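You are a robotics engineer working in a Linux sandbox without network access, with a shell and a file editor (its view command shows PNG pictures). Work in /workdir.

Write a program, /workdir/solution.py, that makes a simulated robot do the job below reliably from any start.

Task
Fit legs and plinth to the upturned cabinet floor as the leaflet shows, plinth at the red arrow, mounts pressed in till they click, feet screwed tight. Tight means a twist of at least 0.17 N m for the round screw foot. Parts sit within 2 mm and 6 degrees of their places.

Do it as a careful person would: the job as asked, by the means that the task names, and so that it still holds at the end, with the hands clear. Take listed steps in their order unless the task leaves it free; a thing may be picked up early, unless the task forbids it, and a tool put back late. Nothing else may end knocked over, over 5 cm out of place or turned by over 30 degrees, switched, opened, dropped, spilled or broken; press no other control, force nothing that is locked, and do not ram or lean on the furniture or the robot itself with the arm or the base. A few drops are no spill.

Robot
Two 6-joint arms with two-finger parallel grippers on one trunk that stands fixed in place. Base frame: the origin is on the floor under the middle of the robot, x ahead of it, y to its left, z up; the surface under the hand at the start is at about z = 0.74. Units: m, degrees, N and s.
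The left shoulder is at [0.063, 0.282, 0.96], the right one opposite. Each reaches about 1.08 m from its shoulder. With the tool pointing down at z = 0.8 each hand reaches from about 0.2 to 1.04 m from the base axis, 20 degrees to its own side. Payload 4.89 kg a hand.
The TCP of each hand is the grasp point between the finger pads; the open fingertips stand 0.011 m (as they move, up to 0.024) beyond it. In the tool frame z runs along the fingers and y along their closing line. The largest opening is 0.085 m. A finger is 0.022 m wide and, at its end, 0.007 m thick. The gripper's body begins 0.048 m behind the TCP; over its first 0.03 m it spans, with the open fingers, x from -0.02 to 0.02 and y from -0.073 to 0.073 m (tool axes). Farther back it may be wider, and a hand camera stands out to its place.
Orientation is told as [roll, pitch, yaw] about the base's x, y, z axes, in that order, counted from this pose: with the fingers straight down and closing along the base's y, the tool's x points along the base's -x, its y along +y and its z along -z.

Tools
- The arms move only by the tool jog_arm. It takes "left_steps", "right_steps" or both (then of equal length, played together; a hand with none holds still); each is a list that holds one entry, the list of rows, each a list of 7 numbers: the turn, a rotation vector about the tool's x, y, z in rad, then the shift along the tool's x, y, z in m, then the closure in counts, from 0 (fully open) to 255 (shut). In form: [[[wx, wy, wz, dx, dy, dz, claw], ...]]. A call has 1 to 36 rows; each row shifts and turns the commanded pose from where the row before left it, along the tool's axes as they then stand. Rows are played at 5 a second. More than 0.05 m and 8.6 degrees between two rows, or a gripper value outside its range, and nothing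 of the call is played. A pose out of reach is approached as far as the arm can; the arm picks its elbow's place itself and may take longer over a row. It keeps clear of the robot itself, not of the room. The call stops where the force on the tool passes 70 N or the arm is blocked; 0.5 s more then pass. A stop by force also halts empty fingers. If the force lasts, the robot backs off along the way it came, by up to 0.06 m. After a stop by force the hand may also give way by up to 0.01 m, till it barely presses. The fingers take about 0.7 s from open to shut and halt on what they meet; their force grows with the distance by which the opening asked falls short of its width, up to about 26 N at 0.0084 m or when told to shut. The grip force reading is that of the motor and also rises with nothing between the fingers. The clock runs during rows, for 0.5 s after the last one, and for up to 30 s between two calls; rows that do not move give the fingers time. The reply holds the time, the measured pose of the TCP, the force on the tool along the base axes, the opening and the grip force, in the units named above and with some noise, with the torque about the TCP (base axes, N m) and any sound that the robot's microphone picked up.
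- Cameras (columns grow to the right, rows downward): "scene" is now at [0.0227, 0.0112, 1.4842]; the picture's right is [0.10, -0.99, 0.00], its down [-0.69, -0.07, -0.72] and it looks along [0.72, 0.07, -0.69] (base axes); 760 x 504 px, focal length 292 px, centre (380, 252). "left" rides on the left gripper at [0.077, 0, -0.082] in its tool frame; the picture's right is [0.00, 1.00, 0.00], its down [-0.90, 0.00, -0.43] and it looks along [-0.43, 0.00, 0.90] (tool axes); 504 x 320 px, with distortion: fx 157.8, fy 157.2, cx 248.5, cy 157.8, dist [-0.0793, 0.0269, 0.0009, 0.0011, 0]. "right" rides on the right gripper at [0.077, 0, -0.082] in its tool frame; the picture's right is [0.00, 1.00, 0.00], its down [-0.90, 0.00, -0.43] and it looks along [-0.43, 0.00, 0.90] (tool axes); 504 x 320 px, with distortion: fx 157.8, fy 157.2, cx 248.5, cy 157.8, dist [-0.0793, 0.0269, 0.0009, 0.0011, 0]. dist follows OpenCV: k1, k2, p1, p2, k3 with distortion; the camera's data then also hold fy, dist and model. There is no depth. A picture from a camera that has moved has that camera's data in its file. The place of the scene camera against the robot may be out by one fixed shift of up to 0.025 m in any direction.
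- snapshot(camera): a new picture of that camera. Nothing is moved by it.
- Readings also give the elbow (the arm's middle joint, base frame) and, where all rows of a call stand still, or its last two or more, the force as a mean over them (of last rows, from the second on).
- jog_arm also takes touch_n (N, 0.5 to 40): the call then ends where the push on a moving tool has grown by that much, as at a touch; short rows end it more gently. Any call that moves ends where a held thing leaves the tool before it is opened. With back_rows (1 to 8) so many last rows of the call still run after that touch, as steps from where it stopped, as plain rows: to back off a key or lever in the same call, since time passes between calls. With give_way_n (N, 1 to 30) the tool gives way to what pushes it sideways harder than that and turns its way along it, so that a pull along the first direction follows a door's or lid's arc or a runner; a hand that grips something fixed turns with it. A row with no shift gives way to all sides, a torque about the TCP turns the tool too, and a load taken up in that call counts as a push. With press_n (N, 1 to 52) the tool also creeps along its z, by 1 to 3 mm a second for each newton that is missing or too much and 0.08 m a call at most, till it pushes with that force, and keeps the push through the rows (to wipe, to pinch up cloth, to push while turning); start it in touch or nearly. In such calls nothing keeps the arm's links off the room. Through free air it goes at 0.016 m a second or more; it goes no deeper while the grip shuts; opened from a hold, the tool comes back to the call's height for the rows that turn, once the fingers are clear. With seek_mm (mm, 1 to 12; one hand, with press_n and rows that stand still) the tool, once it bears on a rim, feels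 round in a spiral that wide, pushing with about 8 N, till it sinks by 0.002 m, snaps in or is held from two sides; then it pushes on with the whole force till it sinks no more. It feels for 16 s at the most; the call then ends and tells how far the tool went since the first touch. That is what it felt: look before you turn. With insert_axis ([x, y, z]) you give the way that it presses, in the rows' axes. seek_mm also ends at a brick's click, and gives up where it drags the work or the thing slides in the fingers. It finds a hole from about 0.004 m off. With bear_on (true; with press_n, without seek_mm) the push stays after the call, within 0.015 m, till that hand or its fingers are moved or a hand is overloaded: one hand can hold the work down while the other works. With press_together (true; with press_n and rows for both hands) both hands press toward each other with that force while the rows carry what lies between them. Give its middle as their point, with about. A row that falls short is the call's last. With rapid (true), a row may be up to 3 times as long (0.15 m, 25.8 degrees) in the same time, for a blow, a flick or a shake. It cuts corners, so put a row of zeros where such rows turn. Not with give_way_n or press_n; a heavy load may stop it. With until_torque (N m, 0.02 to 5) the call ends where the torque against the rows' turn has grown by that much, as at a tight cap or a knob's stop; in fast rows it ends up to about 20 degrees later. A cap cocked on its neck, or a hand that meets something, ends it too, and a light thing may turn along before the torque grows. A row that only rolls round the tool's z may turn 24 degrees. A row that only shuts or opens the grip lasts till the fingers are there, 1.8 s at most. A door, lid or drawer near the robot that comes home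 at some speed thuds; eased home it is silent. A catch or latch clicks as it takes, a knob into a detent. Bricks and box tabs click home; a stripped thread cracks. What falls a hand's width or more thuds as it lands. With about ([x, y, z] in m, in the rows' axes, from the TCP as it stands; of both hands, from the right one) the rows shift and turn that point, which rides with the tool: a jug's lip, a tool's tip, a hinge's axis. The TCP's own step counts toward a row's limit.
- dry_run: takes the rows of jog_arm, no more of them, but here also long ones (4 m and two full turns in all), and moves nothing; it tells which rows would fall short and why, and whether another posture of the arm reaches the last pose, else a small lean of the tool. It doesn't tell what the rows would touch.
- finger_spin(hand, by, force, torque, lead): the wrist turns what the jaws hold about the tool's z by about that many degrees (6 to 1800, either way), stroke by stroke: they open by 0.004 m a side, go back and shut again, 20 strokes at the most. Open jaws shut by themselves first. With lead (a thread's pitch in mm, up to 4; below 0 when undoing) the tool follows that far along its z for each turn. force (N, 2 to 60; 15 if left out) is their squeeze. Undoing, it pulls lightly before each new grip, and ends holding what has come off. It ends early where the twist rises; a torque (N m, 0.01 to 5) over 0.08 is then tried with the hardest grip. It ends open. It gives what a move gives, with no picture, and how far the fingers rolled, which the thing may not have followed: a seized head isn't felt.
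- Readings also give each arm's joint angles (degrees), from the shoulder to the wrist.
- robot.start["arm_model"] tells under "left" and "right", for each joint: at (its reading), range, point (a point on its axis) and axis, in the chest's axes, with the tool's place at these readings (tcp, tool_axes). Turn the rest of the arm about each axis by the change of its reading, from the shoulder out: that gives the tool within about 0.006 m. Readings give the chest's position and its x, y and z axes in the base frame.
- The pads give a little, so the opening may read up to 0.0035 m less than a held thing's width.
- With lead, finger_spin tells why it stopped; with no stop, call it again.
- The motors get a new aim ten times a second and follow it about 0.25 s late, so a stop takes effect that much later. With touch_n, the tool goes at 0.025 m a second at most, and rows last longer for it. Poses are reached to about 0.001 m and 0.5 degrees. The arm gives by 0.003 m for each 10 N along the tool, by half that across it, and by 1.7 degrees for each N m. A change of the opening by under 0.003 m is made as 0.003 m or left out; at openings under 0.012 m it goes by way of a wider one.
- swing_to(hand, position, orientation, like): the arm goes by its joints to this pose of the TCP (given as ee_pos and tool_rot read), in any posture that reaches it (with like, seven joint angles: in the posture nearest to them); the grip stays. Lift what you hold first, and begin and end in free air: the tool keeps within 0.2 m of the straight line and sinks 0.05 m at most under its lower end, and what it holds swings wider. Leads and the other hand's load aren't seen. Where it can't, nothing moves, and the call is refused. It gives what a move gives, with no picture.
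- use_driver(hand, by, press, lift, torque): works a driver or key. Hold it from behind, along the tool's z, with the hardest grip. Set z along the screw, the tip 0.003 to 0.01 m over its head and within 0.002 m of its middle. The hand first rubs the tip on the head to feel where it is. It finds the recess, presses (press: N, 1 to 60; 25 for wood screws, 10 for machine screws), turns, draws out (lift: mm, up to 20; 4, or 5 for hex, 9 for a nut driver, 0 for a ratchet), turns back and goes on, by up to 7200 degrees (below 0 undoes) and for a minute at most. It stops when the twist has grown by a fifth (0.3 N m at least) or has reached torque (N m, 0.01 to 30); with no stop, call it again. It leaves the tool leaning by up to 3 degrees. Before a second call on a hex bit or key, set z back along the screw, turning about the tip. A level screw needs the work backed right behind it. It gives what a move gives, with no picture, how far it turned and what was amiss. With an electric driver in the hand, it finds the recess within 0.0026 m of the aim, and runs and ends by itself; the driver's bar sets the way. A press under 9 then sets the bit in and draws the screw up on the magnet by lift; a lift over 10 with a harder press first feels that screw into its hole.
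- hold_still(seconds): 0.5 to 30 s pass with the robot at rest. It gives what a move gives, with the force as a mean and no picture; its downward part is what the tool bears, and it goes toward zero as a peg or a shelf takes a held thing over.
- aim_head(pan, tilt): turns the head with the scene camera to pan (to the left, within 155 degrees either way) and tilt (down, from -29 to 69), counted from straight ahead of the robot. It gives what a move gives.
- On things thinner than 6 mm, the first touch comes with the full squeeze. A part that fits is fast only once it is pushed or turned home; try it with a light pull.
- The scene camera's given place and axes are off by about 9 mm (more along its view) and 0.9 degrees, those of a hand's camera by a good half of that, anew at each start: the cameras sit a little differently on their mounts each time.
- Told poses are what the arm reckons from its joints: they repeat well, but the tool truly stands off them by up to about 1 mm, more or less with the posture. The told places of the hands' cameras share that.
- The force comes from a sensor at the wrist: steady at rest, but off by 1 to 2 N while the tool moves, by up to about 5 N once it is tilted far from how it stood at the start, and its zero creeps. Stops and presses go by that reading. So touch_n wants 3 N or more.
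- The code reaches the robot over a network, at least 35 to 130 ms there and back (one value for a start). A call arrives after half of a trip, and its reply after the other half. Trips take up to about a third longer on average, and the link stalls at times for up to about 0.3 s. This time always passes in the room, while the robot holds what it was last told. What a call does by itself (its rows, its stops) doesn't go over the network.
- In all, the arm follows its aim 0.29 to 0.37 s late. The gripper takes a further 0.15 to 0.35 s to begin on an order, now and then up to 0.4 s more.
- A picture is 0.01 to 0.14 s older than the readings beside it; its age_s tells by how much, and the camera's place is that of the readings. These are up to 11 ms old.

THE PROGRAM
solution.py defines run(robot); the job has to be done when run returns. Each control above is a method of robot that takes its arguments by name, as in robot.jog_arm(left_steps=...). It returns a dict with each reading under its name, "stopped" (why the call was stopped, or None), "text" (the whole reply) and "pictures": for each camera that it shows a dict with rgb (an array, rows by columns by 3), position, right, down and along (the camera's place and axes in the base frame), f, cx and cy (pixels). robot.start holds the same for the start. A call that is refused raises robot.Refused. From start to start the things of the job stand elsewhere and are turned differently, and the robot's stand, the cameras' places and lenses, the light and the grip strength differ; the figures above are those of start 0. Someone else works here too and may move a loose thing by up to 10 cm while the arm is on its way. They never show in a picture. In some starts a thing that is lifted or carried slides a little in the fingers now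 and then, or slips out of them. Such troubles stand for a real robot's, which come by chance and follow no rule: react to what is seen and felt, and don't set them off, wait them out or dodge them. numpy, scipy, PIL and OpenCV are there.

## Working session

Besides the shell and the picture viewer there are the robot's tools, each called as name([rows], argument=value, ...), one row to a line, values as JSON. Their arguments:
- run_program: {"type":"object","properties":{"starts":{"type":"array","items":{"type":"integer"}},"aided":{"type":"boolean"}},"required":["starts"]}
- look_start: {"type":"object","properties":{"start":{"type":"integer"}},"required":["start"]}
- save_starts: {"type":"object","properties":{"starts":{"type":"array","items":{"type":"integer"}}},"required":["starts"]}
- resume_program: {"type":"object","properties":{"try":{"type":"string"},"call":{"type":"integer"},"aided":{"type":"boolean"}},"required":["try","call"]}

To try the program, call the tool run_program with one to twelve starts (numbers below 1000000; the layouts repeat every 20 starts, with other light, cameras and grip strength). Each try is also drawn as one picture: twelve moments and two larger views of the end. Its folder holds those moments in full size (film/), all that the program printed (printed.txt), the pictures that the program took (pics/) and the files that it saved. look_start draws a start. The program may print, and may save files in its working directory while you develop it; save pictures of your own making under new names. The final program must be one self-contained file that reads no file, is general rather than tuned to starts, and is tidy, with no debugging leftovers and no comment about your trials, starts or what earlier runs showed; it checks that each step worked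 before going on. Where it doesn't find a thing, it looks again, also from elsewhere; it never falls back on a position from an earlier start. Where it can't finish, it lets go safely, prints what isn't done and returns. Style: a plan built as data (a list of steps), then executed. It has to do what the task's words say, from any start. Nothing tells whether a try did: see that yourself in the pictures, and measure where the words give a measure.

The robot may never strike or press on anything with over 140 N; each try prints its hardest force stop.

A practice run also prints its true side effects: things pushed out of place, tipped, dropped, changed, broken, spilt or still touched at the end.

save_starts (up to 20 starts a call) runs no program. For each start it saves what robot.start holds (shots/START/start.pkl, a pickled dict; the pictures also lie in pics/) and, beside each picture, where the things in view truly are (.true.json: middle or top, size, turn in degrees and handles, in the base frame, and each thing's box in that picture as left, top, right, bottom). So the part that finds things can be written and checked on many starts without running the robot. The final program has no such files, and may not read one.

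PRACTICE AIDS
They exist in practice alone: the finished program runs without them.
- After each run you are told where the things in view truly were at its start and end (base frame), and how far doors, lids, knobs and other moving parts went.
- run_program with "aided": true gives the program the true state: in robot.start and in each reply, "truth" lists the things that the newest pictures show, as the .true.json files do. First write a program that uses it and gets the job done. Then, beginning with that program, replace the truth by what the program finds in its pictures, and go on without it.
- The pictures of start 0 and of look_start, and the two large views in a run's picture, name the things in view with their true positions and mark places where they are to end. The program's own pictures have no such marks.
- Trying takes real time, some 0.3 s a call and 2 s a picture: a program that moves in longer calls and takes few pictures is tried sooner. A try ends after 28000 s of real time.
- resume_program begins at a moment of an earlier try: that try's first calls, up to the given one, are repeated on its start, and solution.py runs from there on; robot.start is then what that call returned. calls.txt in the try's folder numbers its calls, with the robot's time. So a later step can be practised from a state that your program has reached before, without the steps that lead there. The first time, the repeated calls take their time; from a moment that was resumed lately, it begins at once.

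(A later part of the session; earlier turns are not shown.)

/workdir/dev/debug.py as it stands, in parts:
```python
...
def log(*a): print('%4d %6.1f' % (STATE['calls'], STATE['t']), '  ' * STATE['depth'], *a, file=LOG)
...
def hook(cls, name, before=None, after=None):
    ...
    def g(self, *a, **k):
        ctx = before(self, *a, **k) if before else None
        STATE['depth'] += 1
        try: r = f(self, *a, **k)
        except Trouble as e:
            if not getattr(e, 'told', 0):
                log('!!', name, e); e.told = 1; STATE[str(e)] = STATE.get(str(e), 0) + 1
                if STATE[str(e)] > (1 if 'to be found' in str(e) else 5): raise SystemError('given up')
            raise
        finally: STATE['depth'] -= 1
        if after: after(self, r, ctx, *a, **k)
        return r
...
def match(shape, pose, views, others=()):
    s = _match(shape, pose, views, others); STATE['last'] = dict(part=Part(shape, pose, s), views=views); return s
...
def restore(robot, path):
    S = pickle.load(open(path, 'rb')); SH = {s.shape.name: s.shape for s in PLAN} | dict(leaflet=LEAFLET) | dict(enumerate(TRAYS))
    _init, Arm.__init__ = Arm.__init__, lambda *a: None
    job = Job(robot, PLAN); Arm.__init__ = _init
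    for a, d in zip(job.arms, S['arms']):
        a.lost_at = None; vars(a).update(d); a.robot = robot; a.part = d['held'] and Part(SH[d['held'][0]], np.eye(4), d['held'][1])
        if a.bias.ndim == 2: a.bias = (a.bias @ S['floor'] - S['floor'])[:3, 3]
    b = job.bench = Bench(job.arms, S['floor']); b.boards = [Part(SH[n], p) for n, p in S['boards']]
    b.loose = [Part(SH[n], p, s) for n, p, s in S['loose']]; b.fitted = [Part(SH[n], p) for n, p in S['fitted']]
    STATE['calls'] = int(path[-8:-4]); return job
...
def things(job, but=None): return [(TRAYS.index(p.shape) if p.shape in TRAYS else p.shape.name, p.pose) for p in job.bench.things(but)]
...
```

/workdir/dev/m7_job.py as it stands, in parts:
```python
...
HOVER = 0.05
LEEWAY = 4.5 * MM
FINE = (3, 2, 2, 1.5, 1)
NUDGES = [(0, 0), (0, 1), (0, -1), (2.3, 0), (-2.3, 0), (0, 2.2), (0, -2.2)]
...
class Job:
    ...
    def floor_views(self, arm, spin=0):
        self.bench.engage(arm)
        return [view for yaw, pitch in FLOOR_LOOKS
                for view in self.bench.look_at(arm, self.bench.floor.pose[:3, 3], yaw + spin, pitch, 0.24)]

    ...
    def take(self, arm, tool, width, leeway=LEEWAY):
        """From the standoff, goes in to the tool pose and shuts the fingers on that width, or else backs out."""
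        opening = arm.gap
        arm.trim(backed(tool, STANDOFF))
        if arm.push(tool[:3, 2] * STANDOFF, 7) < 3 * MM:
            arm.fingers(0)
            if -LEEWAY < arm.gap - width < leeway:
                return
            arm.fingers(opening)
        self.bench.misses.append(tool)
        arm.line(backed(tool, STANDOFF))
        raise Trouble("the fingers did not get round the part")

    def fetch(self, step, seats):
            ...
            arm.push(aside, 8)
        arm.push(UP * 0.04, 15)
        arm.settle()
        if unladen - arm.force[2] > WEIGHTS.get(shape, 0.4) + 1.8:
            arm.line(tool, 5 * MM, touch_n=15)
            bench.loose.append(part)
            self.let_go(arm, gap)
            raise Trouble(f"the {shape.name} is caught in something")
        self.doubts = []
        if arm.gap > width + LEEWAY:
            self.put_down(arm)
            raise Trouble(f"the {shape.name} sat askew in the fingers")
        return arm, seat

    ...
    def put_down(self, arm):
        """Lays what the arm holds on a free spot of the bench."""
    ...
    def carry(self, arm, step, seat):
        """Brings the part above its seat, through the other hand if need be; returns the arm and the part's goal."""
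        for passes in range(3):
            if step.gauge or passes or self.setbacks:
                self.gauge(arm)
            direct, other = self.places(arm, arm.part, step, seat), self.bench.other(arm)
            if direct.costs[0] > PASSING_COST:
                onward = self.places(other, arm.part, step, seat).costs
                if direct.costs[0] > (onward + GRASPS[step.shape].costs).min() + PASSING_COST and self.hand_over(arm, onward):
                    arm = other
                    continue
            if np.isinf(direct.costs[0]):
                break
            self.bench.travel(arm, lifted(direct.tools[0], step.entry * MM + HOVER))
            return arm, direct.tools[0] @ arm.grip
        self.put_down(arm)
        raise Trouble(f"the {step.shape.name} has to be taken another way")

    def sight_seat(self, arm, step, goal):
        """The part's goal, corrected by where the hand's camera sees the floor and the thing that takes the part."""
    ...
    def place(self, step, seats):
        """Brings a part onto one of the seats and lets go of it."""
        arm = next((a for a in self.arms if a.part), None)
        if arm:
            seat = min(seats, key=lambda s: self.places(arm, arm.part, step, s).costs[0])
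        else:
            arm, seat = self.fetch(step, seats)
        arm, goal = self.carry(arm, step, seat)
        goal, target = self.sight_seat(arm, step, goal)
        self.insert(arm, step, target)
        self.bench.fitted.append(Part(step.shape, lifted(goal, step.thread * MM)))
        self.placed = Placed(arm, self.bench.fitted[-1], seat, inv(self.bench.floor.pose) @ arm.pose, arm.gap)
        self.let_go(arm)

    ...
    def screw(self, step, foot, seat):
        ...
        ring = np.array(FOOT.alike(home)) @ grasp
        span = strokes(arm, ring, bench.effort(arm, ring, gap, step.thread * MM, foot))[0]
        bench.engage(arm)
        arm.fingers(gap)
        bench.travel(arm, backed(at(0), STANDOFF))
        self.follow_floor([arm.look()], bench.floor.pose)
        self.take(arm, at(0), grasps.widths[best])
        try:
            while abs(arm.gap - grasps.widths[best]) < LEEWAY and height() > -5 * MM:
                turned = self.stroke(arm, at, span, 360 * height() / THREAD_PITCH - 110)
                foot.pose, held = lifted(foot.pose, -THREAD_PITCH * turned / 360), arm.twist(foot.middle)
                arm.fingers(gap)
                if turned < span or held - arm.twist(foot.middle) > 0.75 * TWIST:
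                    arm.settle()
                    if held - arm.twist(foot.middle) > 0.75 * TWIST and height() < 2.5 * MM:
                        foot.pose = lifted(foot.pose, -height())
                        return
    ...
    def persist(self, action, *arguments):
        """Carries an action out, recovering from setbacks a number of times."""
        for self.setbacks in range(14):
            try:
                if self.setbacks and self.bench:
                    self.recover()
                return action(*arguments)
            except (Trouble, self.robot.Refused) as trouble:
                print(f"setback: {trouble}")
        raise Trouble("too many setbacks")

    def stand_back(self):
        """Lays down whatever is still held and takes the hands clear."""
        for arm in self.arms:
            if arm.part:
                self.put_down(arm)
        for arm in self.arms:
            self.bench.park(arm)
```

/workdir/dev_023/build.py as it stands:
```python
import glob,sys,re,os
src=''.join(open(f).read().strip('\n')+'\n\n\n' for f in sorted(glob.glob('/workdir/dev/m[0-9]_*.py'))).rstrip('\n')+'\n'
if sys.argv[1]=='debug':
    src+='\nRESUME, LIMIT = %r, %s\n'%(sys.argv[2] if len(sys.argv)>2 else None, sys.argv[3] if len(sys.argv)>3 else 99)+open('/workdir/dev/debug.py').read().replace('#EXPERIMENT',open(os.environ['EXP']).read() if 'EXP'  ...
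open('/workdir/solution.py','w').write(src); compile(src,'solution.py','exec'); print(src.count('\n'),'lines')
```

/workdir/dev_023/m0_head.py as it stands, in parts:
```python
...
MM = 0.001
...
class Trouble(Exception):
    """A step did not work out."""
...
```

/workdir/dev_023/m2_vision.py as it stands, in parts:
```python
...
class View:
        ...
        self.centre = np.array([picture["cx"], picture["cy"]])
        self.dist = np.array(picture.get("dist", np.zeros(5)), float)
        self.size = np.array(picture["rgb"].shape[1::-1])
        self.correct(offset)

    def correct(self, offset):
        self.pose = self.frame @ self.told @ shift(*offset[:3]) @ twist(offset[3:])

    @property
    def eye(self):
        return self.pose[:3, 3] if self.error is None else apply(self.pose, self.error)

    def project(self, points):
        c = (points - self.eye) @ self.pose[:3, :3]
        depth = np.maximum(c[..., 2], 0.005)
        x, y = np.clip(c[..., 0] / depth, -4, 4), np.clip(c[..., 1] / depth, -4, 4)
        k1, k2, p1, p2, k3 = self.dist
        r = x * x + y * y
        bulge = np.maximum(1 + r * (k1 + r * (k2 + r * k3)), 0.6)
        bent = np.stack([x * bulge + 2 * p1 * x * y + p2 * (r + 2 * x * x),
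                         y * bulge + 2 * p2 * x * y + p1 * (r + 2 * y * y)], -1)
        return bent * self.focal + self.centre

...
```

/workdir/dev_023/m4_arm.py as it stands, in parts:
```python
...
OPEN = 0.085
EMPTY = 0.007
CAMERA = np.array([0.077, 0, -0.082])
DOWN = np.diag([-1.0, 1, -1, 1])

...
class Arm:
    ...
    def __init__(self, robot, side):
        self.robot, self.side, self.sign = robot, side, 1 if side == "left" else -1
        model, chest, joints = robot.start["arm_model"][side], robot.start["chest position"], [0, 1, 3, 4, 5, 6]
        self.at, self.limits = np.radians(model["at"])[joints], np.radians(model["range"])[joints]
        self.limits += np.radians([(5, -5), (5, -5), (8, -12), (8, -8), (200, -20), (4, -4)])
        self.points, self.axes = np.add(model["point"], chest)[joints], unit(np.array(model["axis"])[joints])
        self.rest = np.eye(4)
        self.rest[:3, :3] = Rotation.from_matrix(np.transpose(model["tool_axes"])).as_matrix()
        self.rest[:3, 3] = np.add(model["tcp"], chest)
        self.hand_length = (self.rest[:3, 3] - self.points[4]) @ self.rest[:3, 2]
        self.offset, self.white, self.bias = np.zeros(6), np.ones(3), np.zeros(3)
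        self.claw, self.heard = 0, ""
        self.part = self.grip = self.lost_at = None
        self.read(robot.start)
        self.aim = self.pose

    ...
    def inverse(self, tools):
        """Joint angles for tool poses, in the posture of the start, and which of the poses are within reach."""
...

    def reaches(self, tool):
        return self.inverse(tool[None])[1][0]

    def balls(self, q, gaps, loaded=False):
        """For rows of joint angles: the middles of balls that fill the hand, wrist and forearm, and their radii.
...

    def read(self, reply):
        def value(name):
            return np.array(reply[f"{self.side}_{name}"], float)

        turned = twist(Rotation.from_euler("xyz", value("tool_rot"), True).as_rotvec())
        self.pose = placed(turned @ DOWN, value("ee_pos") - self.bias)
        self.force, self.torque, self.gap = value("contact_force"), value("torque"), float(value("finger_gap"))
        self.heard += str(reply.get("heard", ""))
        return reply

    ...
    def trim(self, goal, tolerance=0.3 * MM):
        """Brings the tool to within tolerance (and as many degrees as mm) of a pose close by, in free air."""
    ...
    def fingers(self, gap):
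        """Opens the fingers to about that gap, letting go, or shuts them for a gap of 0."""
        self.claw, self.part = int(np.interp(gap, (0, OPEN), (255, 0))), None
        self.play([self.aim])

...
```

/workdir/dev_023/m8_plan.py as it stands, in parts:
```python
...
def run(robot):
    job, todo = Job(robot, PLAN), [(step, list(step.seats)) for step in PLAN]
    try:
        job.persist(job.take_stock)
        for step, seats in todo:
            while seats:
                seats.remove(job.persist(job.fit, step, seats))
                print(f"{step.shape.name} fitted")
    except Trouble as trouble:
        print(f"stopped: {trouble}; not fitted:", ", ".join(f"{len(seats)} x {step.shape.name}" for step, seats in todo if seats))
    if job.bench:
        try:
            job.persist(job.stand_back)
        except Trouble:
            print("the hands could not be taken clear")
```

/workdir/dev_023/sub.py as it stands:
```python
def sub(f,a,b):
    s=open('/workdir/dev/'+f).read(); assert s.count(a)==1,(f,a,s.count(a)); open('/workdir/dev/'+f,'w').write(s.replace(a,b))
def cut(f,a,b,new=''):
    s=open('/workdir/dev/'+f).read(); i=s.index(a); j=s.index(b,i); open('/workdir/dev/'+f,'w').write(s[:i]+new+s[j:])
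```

```bash
cd /workdir; sed -n 44,125p runs/023_start159/log.txt | cut -c1-230; grep -h '!!' runs/023_*/log.txt | sed 's/.*!! //' | sort | uniq -c | sort -rn
```

```text
 240  389.9    inserted
 242  394.1  FIT mount 2 setbacks 0
 242  394.1      choose left [733.2 331.5 760.1] [  55.6    0.6 -109.1] 0.49 (98, 92, 1.2)
 250  406.9      inspect 0.60 [732.8 331.2 760.4] [  55.7    0.4 -109.3] moved 0.6 err [-0.3  0.9  1.1] tilt 55.7/53 yaw -109/-109.0
 250  406.9      grasp [ 4.3  7.5 29.9] [   0.  -30. -120.] tool [712.  333.7 783.5] [-26.4  19.5 133.2] gap 54
 255  414.4      take, last match 0.54 err [-0.3  0.9  1.1] tilt 55.6/53 yaw -110/-109.0
 261  423.6      took [ 0.  -0.5  0.2] [ 0.  -0.  -0.3] F [0.5 0.2 0.8] T [ 0.    0.17 -0.01] gap 41.4 want 42.8
 263  427.1    load mount 0.90
 280  457.6      gauge 0.55 [ 0.3 -0.2  0. ] [-1.  -1.1  0.5] bias [ 0.   0.7 -0.9] gap 41.4 z 917 err [0.5 1.  0.5] tilt 54.6/54 yaw 120/121.0
 280  457.6      HAND_OVER
 280  457.6      PUT_DOWN
 283  470.9        push [  -0.   -0. -130.] 5 short 19.2 F [1.2 0.  0.9] T [ 0.03  0.03 -0.02] gap 41.4 
 285  474.2      !! carry the mount has to be taken another way
 285  474.2  RECOVER
 303  495.7    follow True 5 0.83 [-0.3  0.2  0. ] [0.  0.  0.3]
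 303  495.7    SEARCH
 316  511.5      update missing [] new [('mount', 0.58, 794, 343, 767)] gone [] UNSEEN []
 316  511.5  FIT mount 2 setbacks 1
 316  511.5      choose left [794.4 343.8 761.2] [ -1.1   2.7 -16.9] 0.58 (-98, 92, 1.2)
 323  524.8      inspect 0.61 [794.4 344.2 761.3] [  0.6  -2.8 163.1] moved 0.4 err [-0.3  1.2 -0.2] tilt 2.8/2 yaw 163/163.0
 323  524.8      grasp [ 2.2  3.9 31.7] [   0.  -15. -120.] tool [792.7 341.  793.1] [  2.2 -13.1  42.6] gap 54
 328  530.3      take, last match 0.56 err [-0.1  1.2 -0.1] tilt 2.6/2 yaw 163/163.0
 334  538.8      took [0.1 0.1 0. ] [-0.3 -0.4  0.5] F [ 0.1 -0.1  0.2] T [0.02 0.01 0.03] gap 41.4 want 42.8
 336  542.4    load mount 0.90
 352  566.6      gauge 0.55 [1.5 0.8 3.9] [1.  1.6 1.4] bias [ 0.8  0.7 -0.9] gap 41.4 z 916 err [ 0.1 -0.5  0.4] tilt 51.2/51 yaw -26/-25.0
 356  574.3    seat 0.72 floor [ 0.1 -0.   0. ] -0.1 host [ 0. -0.  0.] -0.0 tool left [970.7 123.1 858.3] [  0.6 -16.6 -30.3] err [ 0.4  0.6 -0.3] tilt 0.0/2 yaw 88/89.0
 361  583.5      push [ -0.   -0.  -25.4] 8 short 11.7 F [ 1.4 -1.3  2.3] T [-0.01  0.16 -0.02] gap 41.4 [-0.1 -0.5  2.2] [0.1 0.  0.1]
 362  588.5        >> jog_arm {'touch_n': 38} ['heard: snap']
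 362  588.5      push [ -0.   -0.  -32.8] 38 short 30.6 F [-0.3 -1.   2.3] T [ 0.02 -0.13 -0.01] gap 41.4 [-0.4 -1.2  0.1] [-1.   0.5 -0. ]
 362  588.5    inserted
 364  593.1  FIT mount 1 setbacks 0
 364  593.1      choose right [ 718.2 -397.1  762.8] [ 95.6  -0.8 -88.6] 0.53 (98, 92, 1.2)
 376  610.7      inspect 0.51 [ 717.8 -397.5  763.4] [ 95.3  -1.5 -88.5] moved 0.9 err [-0.7  1.4 -0.2] tilt 95.3/96 yaw -88/-88.0
 376  610.7      grasp [  0. -11.   2.] [90. 90.  0.] tool [ 714.8 -397.2  774.2] [-1.5 -5.3  1.7] gap 67
 383  618.8      take, last match 0.57 err [-0.7  1.3 -0.1] tilt 95.7/96 yaw -88/-88.0
 387  625.8      took [ 0.7  0.1 -0.4] [ 0.  -0.   0.1] F [-0.3  0.6  3.6] T [-0.06  0.    0.02] gap 56.2 want 55.6
 389  629.4    load mount 0.70
 405  654.3      gauge 0.56 [-0.7  0.5  0.4] [-2.2 -2.  -1.3] bias [ 1.  -0.5 -0.2] gap 56.2 z 905 err [-0.7 -0.   0. ] tilt 90.2/90 yaw 92/91.0
 405  654.3      HAND_OVER
 411  671.9        take, last match 0.56 err [-796.2   71.5 -756.6] tilt 88.0/0 yaw -91/-92.0
 417  680.6        took [-0.1 -0.7 -1.4] [ 0.2 -0.2  0.2] F [4.8 1.7 3.5] T [ 0.26  0.29 -0.08] gap 41.4 want 42.8
 435  709.6      gauge 0.55 [0.2 0.2 0.8] [-3.9  1.8  0.4] bias [ 0.3  0.5 -0.5] gap 41.4 z 914 err [-0.1  0.8  0.3] tilt 66.3/64 yaw 20/17.0
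 439  716.8    seat 0.76 floor [ 0.4 -0.   0. ] 0.3 host [0. 0. 0.] 0.0 tool left [963.5 -61.5 849.1] [ -4.  -46.9 -61.4] err [-0.4  1.1  0.8] tilt 0.3/2 yaw 88/87.0
 440  719.4      !! insert the arm did not get to its place
 440  719.4  RECOVER
 442  722.5    push [ 0.  0. 30.] 15 short 0.0 F [ 1.5  0.5 -0.3] T [-0.01  0.18 -0.22] gap 8.9 [ 0.4  0.4 58.7] [ 0.4 -0.2 -0.3]
 467  757.8    follow True 5 0.89 [-0.1  0.7 -0. ] [ 0.   0.  -0.4]
 467  757.8  FIT mount 1 setbacks 1
 484  785.8      gauge 0.20 [11.5  3.7 11.5] [-1.  -6.3 -7.9] bias [-0.2 -0.4  0.2] gap 8.9 z 915 err [-3.2  7.8 -4.7] tilt 59.9/53 yaw 38/52.0
 488  791.0    seat 0.74 floor [ 0.9 -0.2  0. ] 0.4 host [0. 0. 0.] 0.0 tool left [961.6 -66.5 867.5] [  2.2 -40.8 -72.7] err [-9.4 -0.3  2.7] tilt 0.3/9 yaw 88/104.0
 493  798.4      push [ -0.   -0.  -25.4] 8 short 23.6 F [1.4 0.3 1.6] T [ 0.05  0.28 -0.21] gap 8.9 [-0.6  0.9 14.2] [ 0.3  0.  -0.1]
 494  810.1      >> jog_arm {'press_n': 9, 'seek_mm': 5, 'insert_axis': [0.6507742172658509, -0.019875405763756404, 0.7590111240210813]} ['the left tool went since the first touch: [-0.0074, 0.0021, -0.0075]', 'stopped in row 2 (l
 495  814.8      push [ -0.   -0.  -37.3] 38 short 35.2 F [-1.6  1.1  3.8] T [-0.02  0.27 -0.21] gap 8.5 [1.6 9.2 4.7] [-0.6  0.8 -0.9]
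 496  820.1      push [ -0.   -0.  -35.3] 38 short 30.7 F [-1.6  1.7  3.8] T [-0.07  0.35 -0.16] gap 8.9 [0.5 7.6 0.4] [-1.6  1.8 -0.5]
 497  822.1      push [ 0.   0.  25.6] 14 short 0.0 F [1.8 0.4 0. ] T [ 0.    0.2  -0.22] gap 8.5 [ 0.2  6.1 24.4] [-1.8  1.6 -0.6]
 497  822.1      !! insert the mount does not go in
 497  822.1  RECOVER
 499  825.2    push [ 0.  0. 30.] 15 short 0.0 F [1.7 0.4 0. ] T [ 0.01  0.2  -0.23] gap 8.5 [-0.1  6.2 53.9] [-1.8  1.6 -0.6]
 517  853.5    follow True 5 0.91 [0.1 0.7 0. ] [ 0.   0.  -0.4]
 517  853.5  FIT mount 1 setbacks 2
 533  878.6      gauge 0.22 [-5.1 -0.4 -4.1] [ -0.1 -10.3  -3.4] bias [ 0.2  0.2 -0.2] gap 8.5 z 921 err [ 4.8  8.9 -9. ] tilt 53.3/57 yaw -9/5.0
 533  878.6      HAND_OVER
 533  878.6      PUT_DOWN
 536  893.4        push [  -0.   -0. -130.] 5 short 6.5 F [ 1.2 -2.7  1.4] T [-0.08  0.12  0.04] gap 8.5 [248.5  67.6   5.1] [ 12.9 -27.8 116.3]
 538  896.8      !! carry the mount has to be taken another way
 538  896.8  RECOVER
 559  921.7    follow True 5 0.86 [ 0.2 -0.3  0. ] [0.  0.  0.3]
 559  921.7    SEARCH
 572  937.2      update missing [] new [('mount', 0.67, 896, 186, 762), ('leg', 0.48, 938, 407, 787)] gone [('leg', 937, 404, 788)] UNSEEN []
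 572  937.2    SEARCH
 587  961.3      update missing [] new [('leg', 0.53, 922, -238, 787)] gone [('leg', 922, -237, 789)] UNSEEN []
 587  961.3  FIT mount 1 setbacks 3
 587  961.3      choose left [896.1 184.9 756.6] [   8.1   -8.6 -136.6] 0.67 (98, 92, 1.2)
 597  980.8      inspect 0.61 [896.3 185.2 756.6] [   7.4   -8.1 -136.1] moved 0.2 err [-0.7  1.4  0. ] tilt 11.0/11 yaw -136/-137.0
 597  980.8      grasp [-10.6  -6.1  27.2] [   0.   45. -150.] tool [893.3 178.8 785.6] [   2.8   34.2 -103.7] gap 54
 602  989.3      take, last match 0.66 err [-0.7  1.5  0. ] tilt 11.2/11 yaw -136/-137.0
 608  998.3      took [ 0.9  0.5 -1.2] [-0.2  0.6 -0.1] F [-0.8 -1.6  4. ] T [ 0.   -0.02 -0.01] gap 41.4 want 42.8
 609 1000.8      push [ 0.  0. 40.] 15 short 0.0 F [ 0.  -0.6 -0.3] T [0.07 0.01 0.02] gap 41.4 [258.6  79.1  35.9] [  7.5  -7.9 135.1]
 610 1001.8    load mount 1.10
 624 1024.4      gauge 0.58 [-1.7 -0.6 -2.1] [-0.6 -2.  -0.3] bias [ 0.8 -0.2 -2.1] gap 41.4 z 911 err [0.  1.5 1.2] tilt 69.5/70 yaw 26/25.0
 628 1031.6    seat 0.40 floor [ 0.3 -0.3  0. ] -0.1 host [ 0. -0.  0.] -0.0 tool left [963.9 -65.3 848.4] [ -1.5  46.8 117.4] err [-0.4  1.2  0.9] tilt 0.4/1 yaw 88/88.0
 633 1040.6      push [ -0.   -0.  -26.1] 8 short 13.0 F [1.7 0.2 2.3] T [ 0.1   0.24 -0.19] gap 41.4 [0.7 0.5 2.8] [ 0.3  0.1 -0.1]
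      8 gauge the foot slipped out of the fingers
      6 take the fingers did not get round the part
      6 carry the leg slipped out of the fingers
      6 best_grasp the leg cannot be got at
      3 gauge the catch slipped out of the fingers
      3 carry the mount slipped out of the fingers
      3 carry the foot has to be taken another way
      2 travel the leg slipped out of the fingers
      2 gauge the mount slipped out of the fingers
      2 carry the plinth slipped out of the fingers
      2 carry the mount has to be taken another way
      2 carry the foot slipped out of the fingers
      2 carry the catch slipped out of the fingers
      1 screw the foot does not come tight
      1 insert the vent does not go in
      1 insert the mount does not go in
      1 insert the arm did not get to its place
      1 gauge the vent slipped out of the fingers
      1 gauge the leg slipped out of the fingers
      1 fetch the leg is no longer where it was
      1 fetch the foot is no longer where it was
      1 carry the vent slipped out of the fingers
```

```bash
cd /workdir; cat > /tmp/e.py <<'E'
from sub import *
sub('m7_job.py','''        self.doubts = []
        if arm.gap > width + LEEWAY:
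            self.put_down(arm)
            raise Trouble(f"the {shape.name} sat askew in the fingers")
''','''        self.doubts = []
''')
sub('m7_job.py','''        opening = arm.gap
        arm.trim(''','''        opening, arm.width = arm.gap, width
        arm.trim(''')
sub('m7_job.py','''        for passes in range(3):
            if step.gauge''','''        for passes in range(3):
            if arm.askew:
                break
            if step.gauge''')
sub('m7_job.py','''        goal, target = self.sight_seat(arm, step, goal)
''','''        goal, target = self.sight_seat(arm, step, goal)
        if arm.askew:
            raise Trouble(f"the {step.shape.name} has shifted in the fingers")
''')
sub('m7_job.py','''while abs(arm.gap - grasps.widths[best]) < LEEWAY and''','''while not arm.askew and''')
sub('m7_job.py','''LEEWAY = 4.5 * MM
''','')
sub('m4_arm.py','''EMPTY = 0.007
''','''EMPTY = 0.007
LEEWAY = 0.0045
''')
sub('m4_arm.py','''        self.claw, self.heard = 0, ""
''','''        self.claw, self.width, self.heard = 0, 0.0, ""
''')
sub('m4_arm.py','''    def read(self, reply):
''','''    @property
    def askew(self):
        """Whether the fingers are not shut on the width that they were meant to hold."""
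        return abs(self.gap - self.width) > LEEWAY

    def read(self, reply):
''')
sub('m4_arm.py','''    def reaches(self, tool):
        return self.inverse(tool[None])[1][0]

''','')
sub('m7_job.py','''    def stand_back(self):
''','''    def review(self):
        """Takes a last look, and names the fitted parts that are not to be seen on their seats."""
        bench, arm = self.bench, self.arms[self.setbacks % 2]
        arm.fingers(OPEN)
        views = self.floor_views(arm)
        for part in bench.fitted:
            if match(part.shape, part.pose, views, bench.things(part)) < 0.1:
                print(f"a {part.shape.name} is no longer to be seen on its seat")

    def stand_back(self):
''')
sub('m8_plan.py','''                print(f"{step.shape.name} fitted")
''','''                print(f"{step.shape.name} fitted")
        job.persist(job.review)
''')
sub('debug.py','''; e.told = 1; STATE[str(e)] = STATE.get(str(e), 0) + 1
                if STATE[str(e)] > (1 if 'to be found' in str(e) else 5): raise SystemError('given up')
''','''; e.told = 1
''')
E
grep -n 'reaches(' dev/m[0-9]*.py; dev/py /tmp/e.py; cat dev/m3_find.py
```

```text
dev/m4_arm.py:105:    def reaches(self, tool):
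def find_floor(view):
    """The floor's rough pose in a wide picture, and how well it matched: a white square with a red arrow."""
    grid = plan_grid((0.85, 0), 0.5, 0.6, FLOOR_Z, 4 * MM)
    plan = cv2.remap(view.picture["rgb"], view.project(grid).astype(np.float32), None, cv2.INTER_LINEAR).astype(np.float32)
    bright = np.percentile(plan.min(2), 98)
    white, red = ramp(plan.min(2) / bright, 0.7, 0.85), ramp((plan[..., 0] - plan[..., 1]) / bright, 0.15, 0.35)
    stencil, found = plan_grid((0, 0), 0.226, 0.226, 0, 4 * MM), []
    for yaw in range(0, 360, 3):
        x, y, _ = np.moveaxis(apply(turn("z", -yaw), stencil), 2, 0)
        out = np.maximum(abs(x), abs(y))
        inside, around, arrow = (np.float32(m / m.sum()) for m in (
            (out > 0.11) & (out < 0.138), (out > 0.143) & (out < 0.16), np.hypot(x, y + 0.095) < 0.02))
        scores = cv2.filter2D(white, -1, inside - around) + 2 * np.minimum(cv2.filter2D(red, -1, arrow), 0.2)
        k = np.unravel_index(scores.argmax(), scores.shape)
        found.append((scores[k], placed(turn("z", yaw), grid[k])))
    return max(found, key=lambda f: f[0])


def dots(view):
    """Pixels of the small dark dots on light ground."""
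    grey = view.picture["rgb"].astype(np.float32).mean(2)
    free = view.free.reshape(grey.shape)
    ground = cv2.morphologyEx(grey, cv2.MORPH_CLOSE, np.ones((19, 19), np.uint8))
    depth = (ground - grey) / np.maximum(ground, 1)
    labels, _ = ndimage.label((depth > 0.3) & (ground > 110))
    found = []
    for k, window in enumerate(ndimage.find_objects(labels), 1):
        window = tuple(slice(max(s.start - 3, 0), s.stop + 3) for s in window)
        dot = labels[window] == k
        if dot.sum() > 4 and max(dot.shape) < 25 and free[window].all() and depth[window].max() > 0.4:
            weights = np.clip(depth[window] - 0.08, 0, 0.4) * ndimage.binary_dilation(dot, np.ones((3, 3)))
            found.append(np.add(ndimage.center_of_mass(weights), [s.start for s in window])[::-1])
    return np.reshape(found, (-1, 2))


def hole_sightings(view, floor, reach):
    """Pairs (hole, pixel) of the floor's holes in a view; the floor may lie that far from the pose given."""
    pixels = dots(view)
    if len(pixels) == 0:
        return []
    best, pairs = 0, []
    for yaw, rise in itertools.product(np.linspace(-90, 90, 9) * reach, np.linspace(-0.25, 0.25, 9) * reach):
        offsets = (apply(turn("z", yaw) @ inv(floor), view.on_level(pixels, floor[2, 3] + rise))[:, None] - HOLES)[..., :2]
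        for offset in offsets[norm(offsets, axis=2) < reach]:
            misses = norm(offsets - offset, axis=2)
            score = np.maximum(1 - misses.min(0) / (9 * MM), 0).sum() - 0.5 * norm(offset) / reach
            if score > best:
                best, pairs = score, [(k, pixels[misses[:, k].argmin()]) for k in np.flatnonzero(misses.min(0) < 7 * MM)]
    return pairs


def calibrate(views, floor):
    """Finds a hand camera's offset and the floor's pose from the holes in several views of that camera.

    Returns the offset, the pose and the number of sightings that agree with them.
    """
    sightings = [(view, *map(np.array, zip(*pairs))) for view in views
                 if len(pairs := hole_sightings(view, floor, 0.08)) >= 4]
    spread = np.r_[5 * MM, 5 * MM, 9 * MM, [0.01] * 3, 0.1, 0.1, 1 * MM, 0.2]

    def floor_of(x):
        return floor @ shift(*(x * spread)[6:9]) @ twist(UP * x[9] * spread[9])

    def misses(x):
        for view in views:
            view.correct((x * spread)[:6])
        return np.concatenate([np.zeros(0)] + [(view.project(apply(floor_of(x), HOLES[holes])) - pixels).ravel()
                                               for view, holes, pixels in sightings])

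    x = np.zeros(10)
    for tolerance in (100, 30, 8, 3, 1, 0.5, 0.4, 0.4):
        now = misses(x)
        J = np.column_stack([(misses(x + 1e-4 * e) - now) / 1e-4 for e in np.eye(10)])
        weights = 25 / (1 + (now / tolerance) ** 2)
        x -= np.linalg.solve((J.T * weights) @ J + np.eye(10), J.T @ (weights * now) + x)
    return (x * spread)[:6], floor_of(x), (norm(misses(x).reshape(-1, 2), axis=1) < 0.7).sum()


def white_of(views, floor):
    """A camera's colour cast, from the pixels of the white floor that are not burnt out."""
    points = apply(floor, plan_grid((0, 0), 0.13, 0.13, 0, 6 * MM).reshape(-1, 3))
    colours = []
    for view in views:
        index = view.index(view.project(points))
        smooth = cv2.blur(view.picture["rgb"], (3, 3)).reshape(-1, 3)
        colours.append(smooth[index[view.free[index] > 0]].astype(float))
    colours = np.vstack(colours)
    usable = colours[(colours.max(1) < 247) & (colours.min(1) > 0.75 * np.median(colours.min(1)))]
    return np.median(usable / usable.mean(1, keepdims=True), 0) if len(usable) > 50 else np.ones(3)


def slide(shape, pose, views, reach, yaws):
    """The pose within reach on the same level, and turned by one of the yaws, whose edges fit the views best."""
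    steps = np.arange(-reach, reach + MM, 3 * MM)
    moves = np.array(list(itertools.product(steps, steps, [0])))
    middle = apply(pose, shape.middle)
    poses = [shift(*middle) @ turn("z", yaw) @ shift(*-middle) @ pose for yaw in yaws]
    scores = np.zeros((len(poses), len(moves)))
    for view in views:
        edges = visible(shape, pose, view, ())[0]
        edges = edges[::len(edges) // 120 + 1]
        for score, turned in zip(scores, poses):
            pixels, slopes = view.slopes(apply(turned, shape.points[edges]))
            phases = (edge_normals(shape, edges, turned[:3, :3].T, slopes) @ (1, -1j)) ** 2
            score += (phases @ view.grain[view.index(pixels[:, None] + moves @ slopes)]).real
    best = np.unravel_index(scores.argmax(), scores.shape)
    return shift(*moves[best[1]]) @ poses[best[0]]


def find_board(shape, views, pose, reach):
    """Finds a tray or the leaflet within reach of a pose, by its tone lying just inside its rim and not outside."""
    board, step = shape.solids[0], reach / 8
    rim = np.array([p for p in itertools.product(*[np.linspace(-1, 1, 9) if h > 0.05 else [0] for h in board.half])
                    if np.abs(p).max() == 1])
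    probes = apply(board.frame, np.array([rim * (board.half - step), rim * (board.half + step)]))
    moves = np.array(list(itertools.product(np.arange(-8, 9) * step, np.arange(-8, 9) * step, [0])))
    poses = [pose @ turn("z", yaw) for yaw in range(-18, 19, 3)]
    points = np.array([apply(p, probes) for p in poses])[:, None] + moves[:, None, None]
    scores = 0
    for view in views:
        index = view.index(view.project(points))
        tone = view.tones[shape.tone][index].astype(np.float32)
        scores += ((tone[:, :, 0] - tone[:, :, 1]) * view.free[index].all(2)).mean(2)
    best = np.unravel_index(scores.argmax(), scores.shape)
    pose = slide(shape, shift(*moves[best[1]]) @ poses[best[0]], views, 0.042, np.linspace(-4, 4, 7))
    pose = refine(shape, pose, views, (), (3, 2, 2, 1.5), (4, 4, 1, 0.2, 0.2, 1.5))
    return Part(shape, pose, match(shape, pose, views))


def clash(a, b):
    """Whether two parts would have to share the same room."""
    distance = norm(a.middle - b.middle)
    if distance > a.shape.radius + b.shape.radius or a.shape in TRAYS or b.shape in TRAYS:
        return False
    return distance < 18 * MM or min(p.distance(apply(q.pose, q.shape.skin)).min() for p, q in ((a, b), (b, a))) < -6 * MM


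def likely_parts(shapes, views, centre, reach, known, thorough):
    """Everything within reach (x, y) of centre that looks like one of the shapes and is not a known part."""
    found = []
    for shape in (s for s in LONG if s in shapes):
        for pose in outline_guesses(shape, views, centre, reach, 5):
            found.append(best_fit(shape, twins(shape, pose), best_views(views, pose[:3, 3], 6), known))
    for tone, count in ((DARK, 14), (GREY, 8), (ORANGE, 3)):
        small = [s for s in dict.fromkeys(shapes) if s.tone == tone and s not in LONG]
        spots = [spot for spot in (blobs(views, tone, centre, reach, known) if small else [])
                 if all(p.shape in TRAYS or p.distance(spot) > 6 * MM for p in known)]
        for spot, shape in itertools.product(spots[:count], small):
            near = best_views(views, spot, 4)
            if len(near) > 1:
                found.append(best_fit(shape, guesses(shape, spot, near, known, 18 * MM, 3), near, known))
    return [second_thought(p, near, known) if thorough and len(near := best_views(views, p.middle, 4)) > 1 else p for p in found]


def sift(candidates, wanted, known):
    """The best candidates that clash neither with the known parts nor with each other; wanted lists their shapes."""
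    wanted, chosen = list(wanted), []
    for part in sorted(candidates, key=lambda p: -p.merit):
        low = apply(part.pose, part.shape.corners)[:, 2].min()
        if (part.shape in wanted and part.score > 0.24 and TABLE_Z - 6 * MM < low < FLOOR_Z + 15 * MM
                and not any(clash(part, other) for other in known + chosen)):
            wanted.remove(part.shape)
            chosen.append(part)
    return chosen
```

```bash
cd /workdir; cat > /tmp/e.py <<'E'
from sub import *
sub('debug.py','a.lost_at = None; vars(a)','a.lost_at = None; a.width = d["gap"]; vars(a)')
sub('m7_job.py','except (Trouble, self.robot.Refused) as trouble:','except (Trouble, ValueError, self.robot.Refused) as trouble:')
sub('debug.py','''        finally: STATE['depth'] -= 1
''','''        except ValueError: log('!!', traceback.format_exc()); raise
        finally: STATE['depth'] -= 1
''')
E
dev/py /tmp/e.py; python3 dev/build.py debug; rm -rf dev_024; cp -r dev dev_024; python3 -m pyflakes solution.py 2>/dev/null | head; df -h /workdir | tail -1
```

```text
2212 lines
/dev/vda        252G  5.0G   77G   7% /
```

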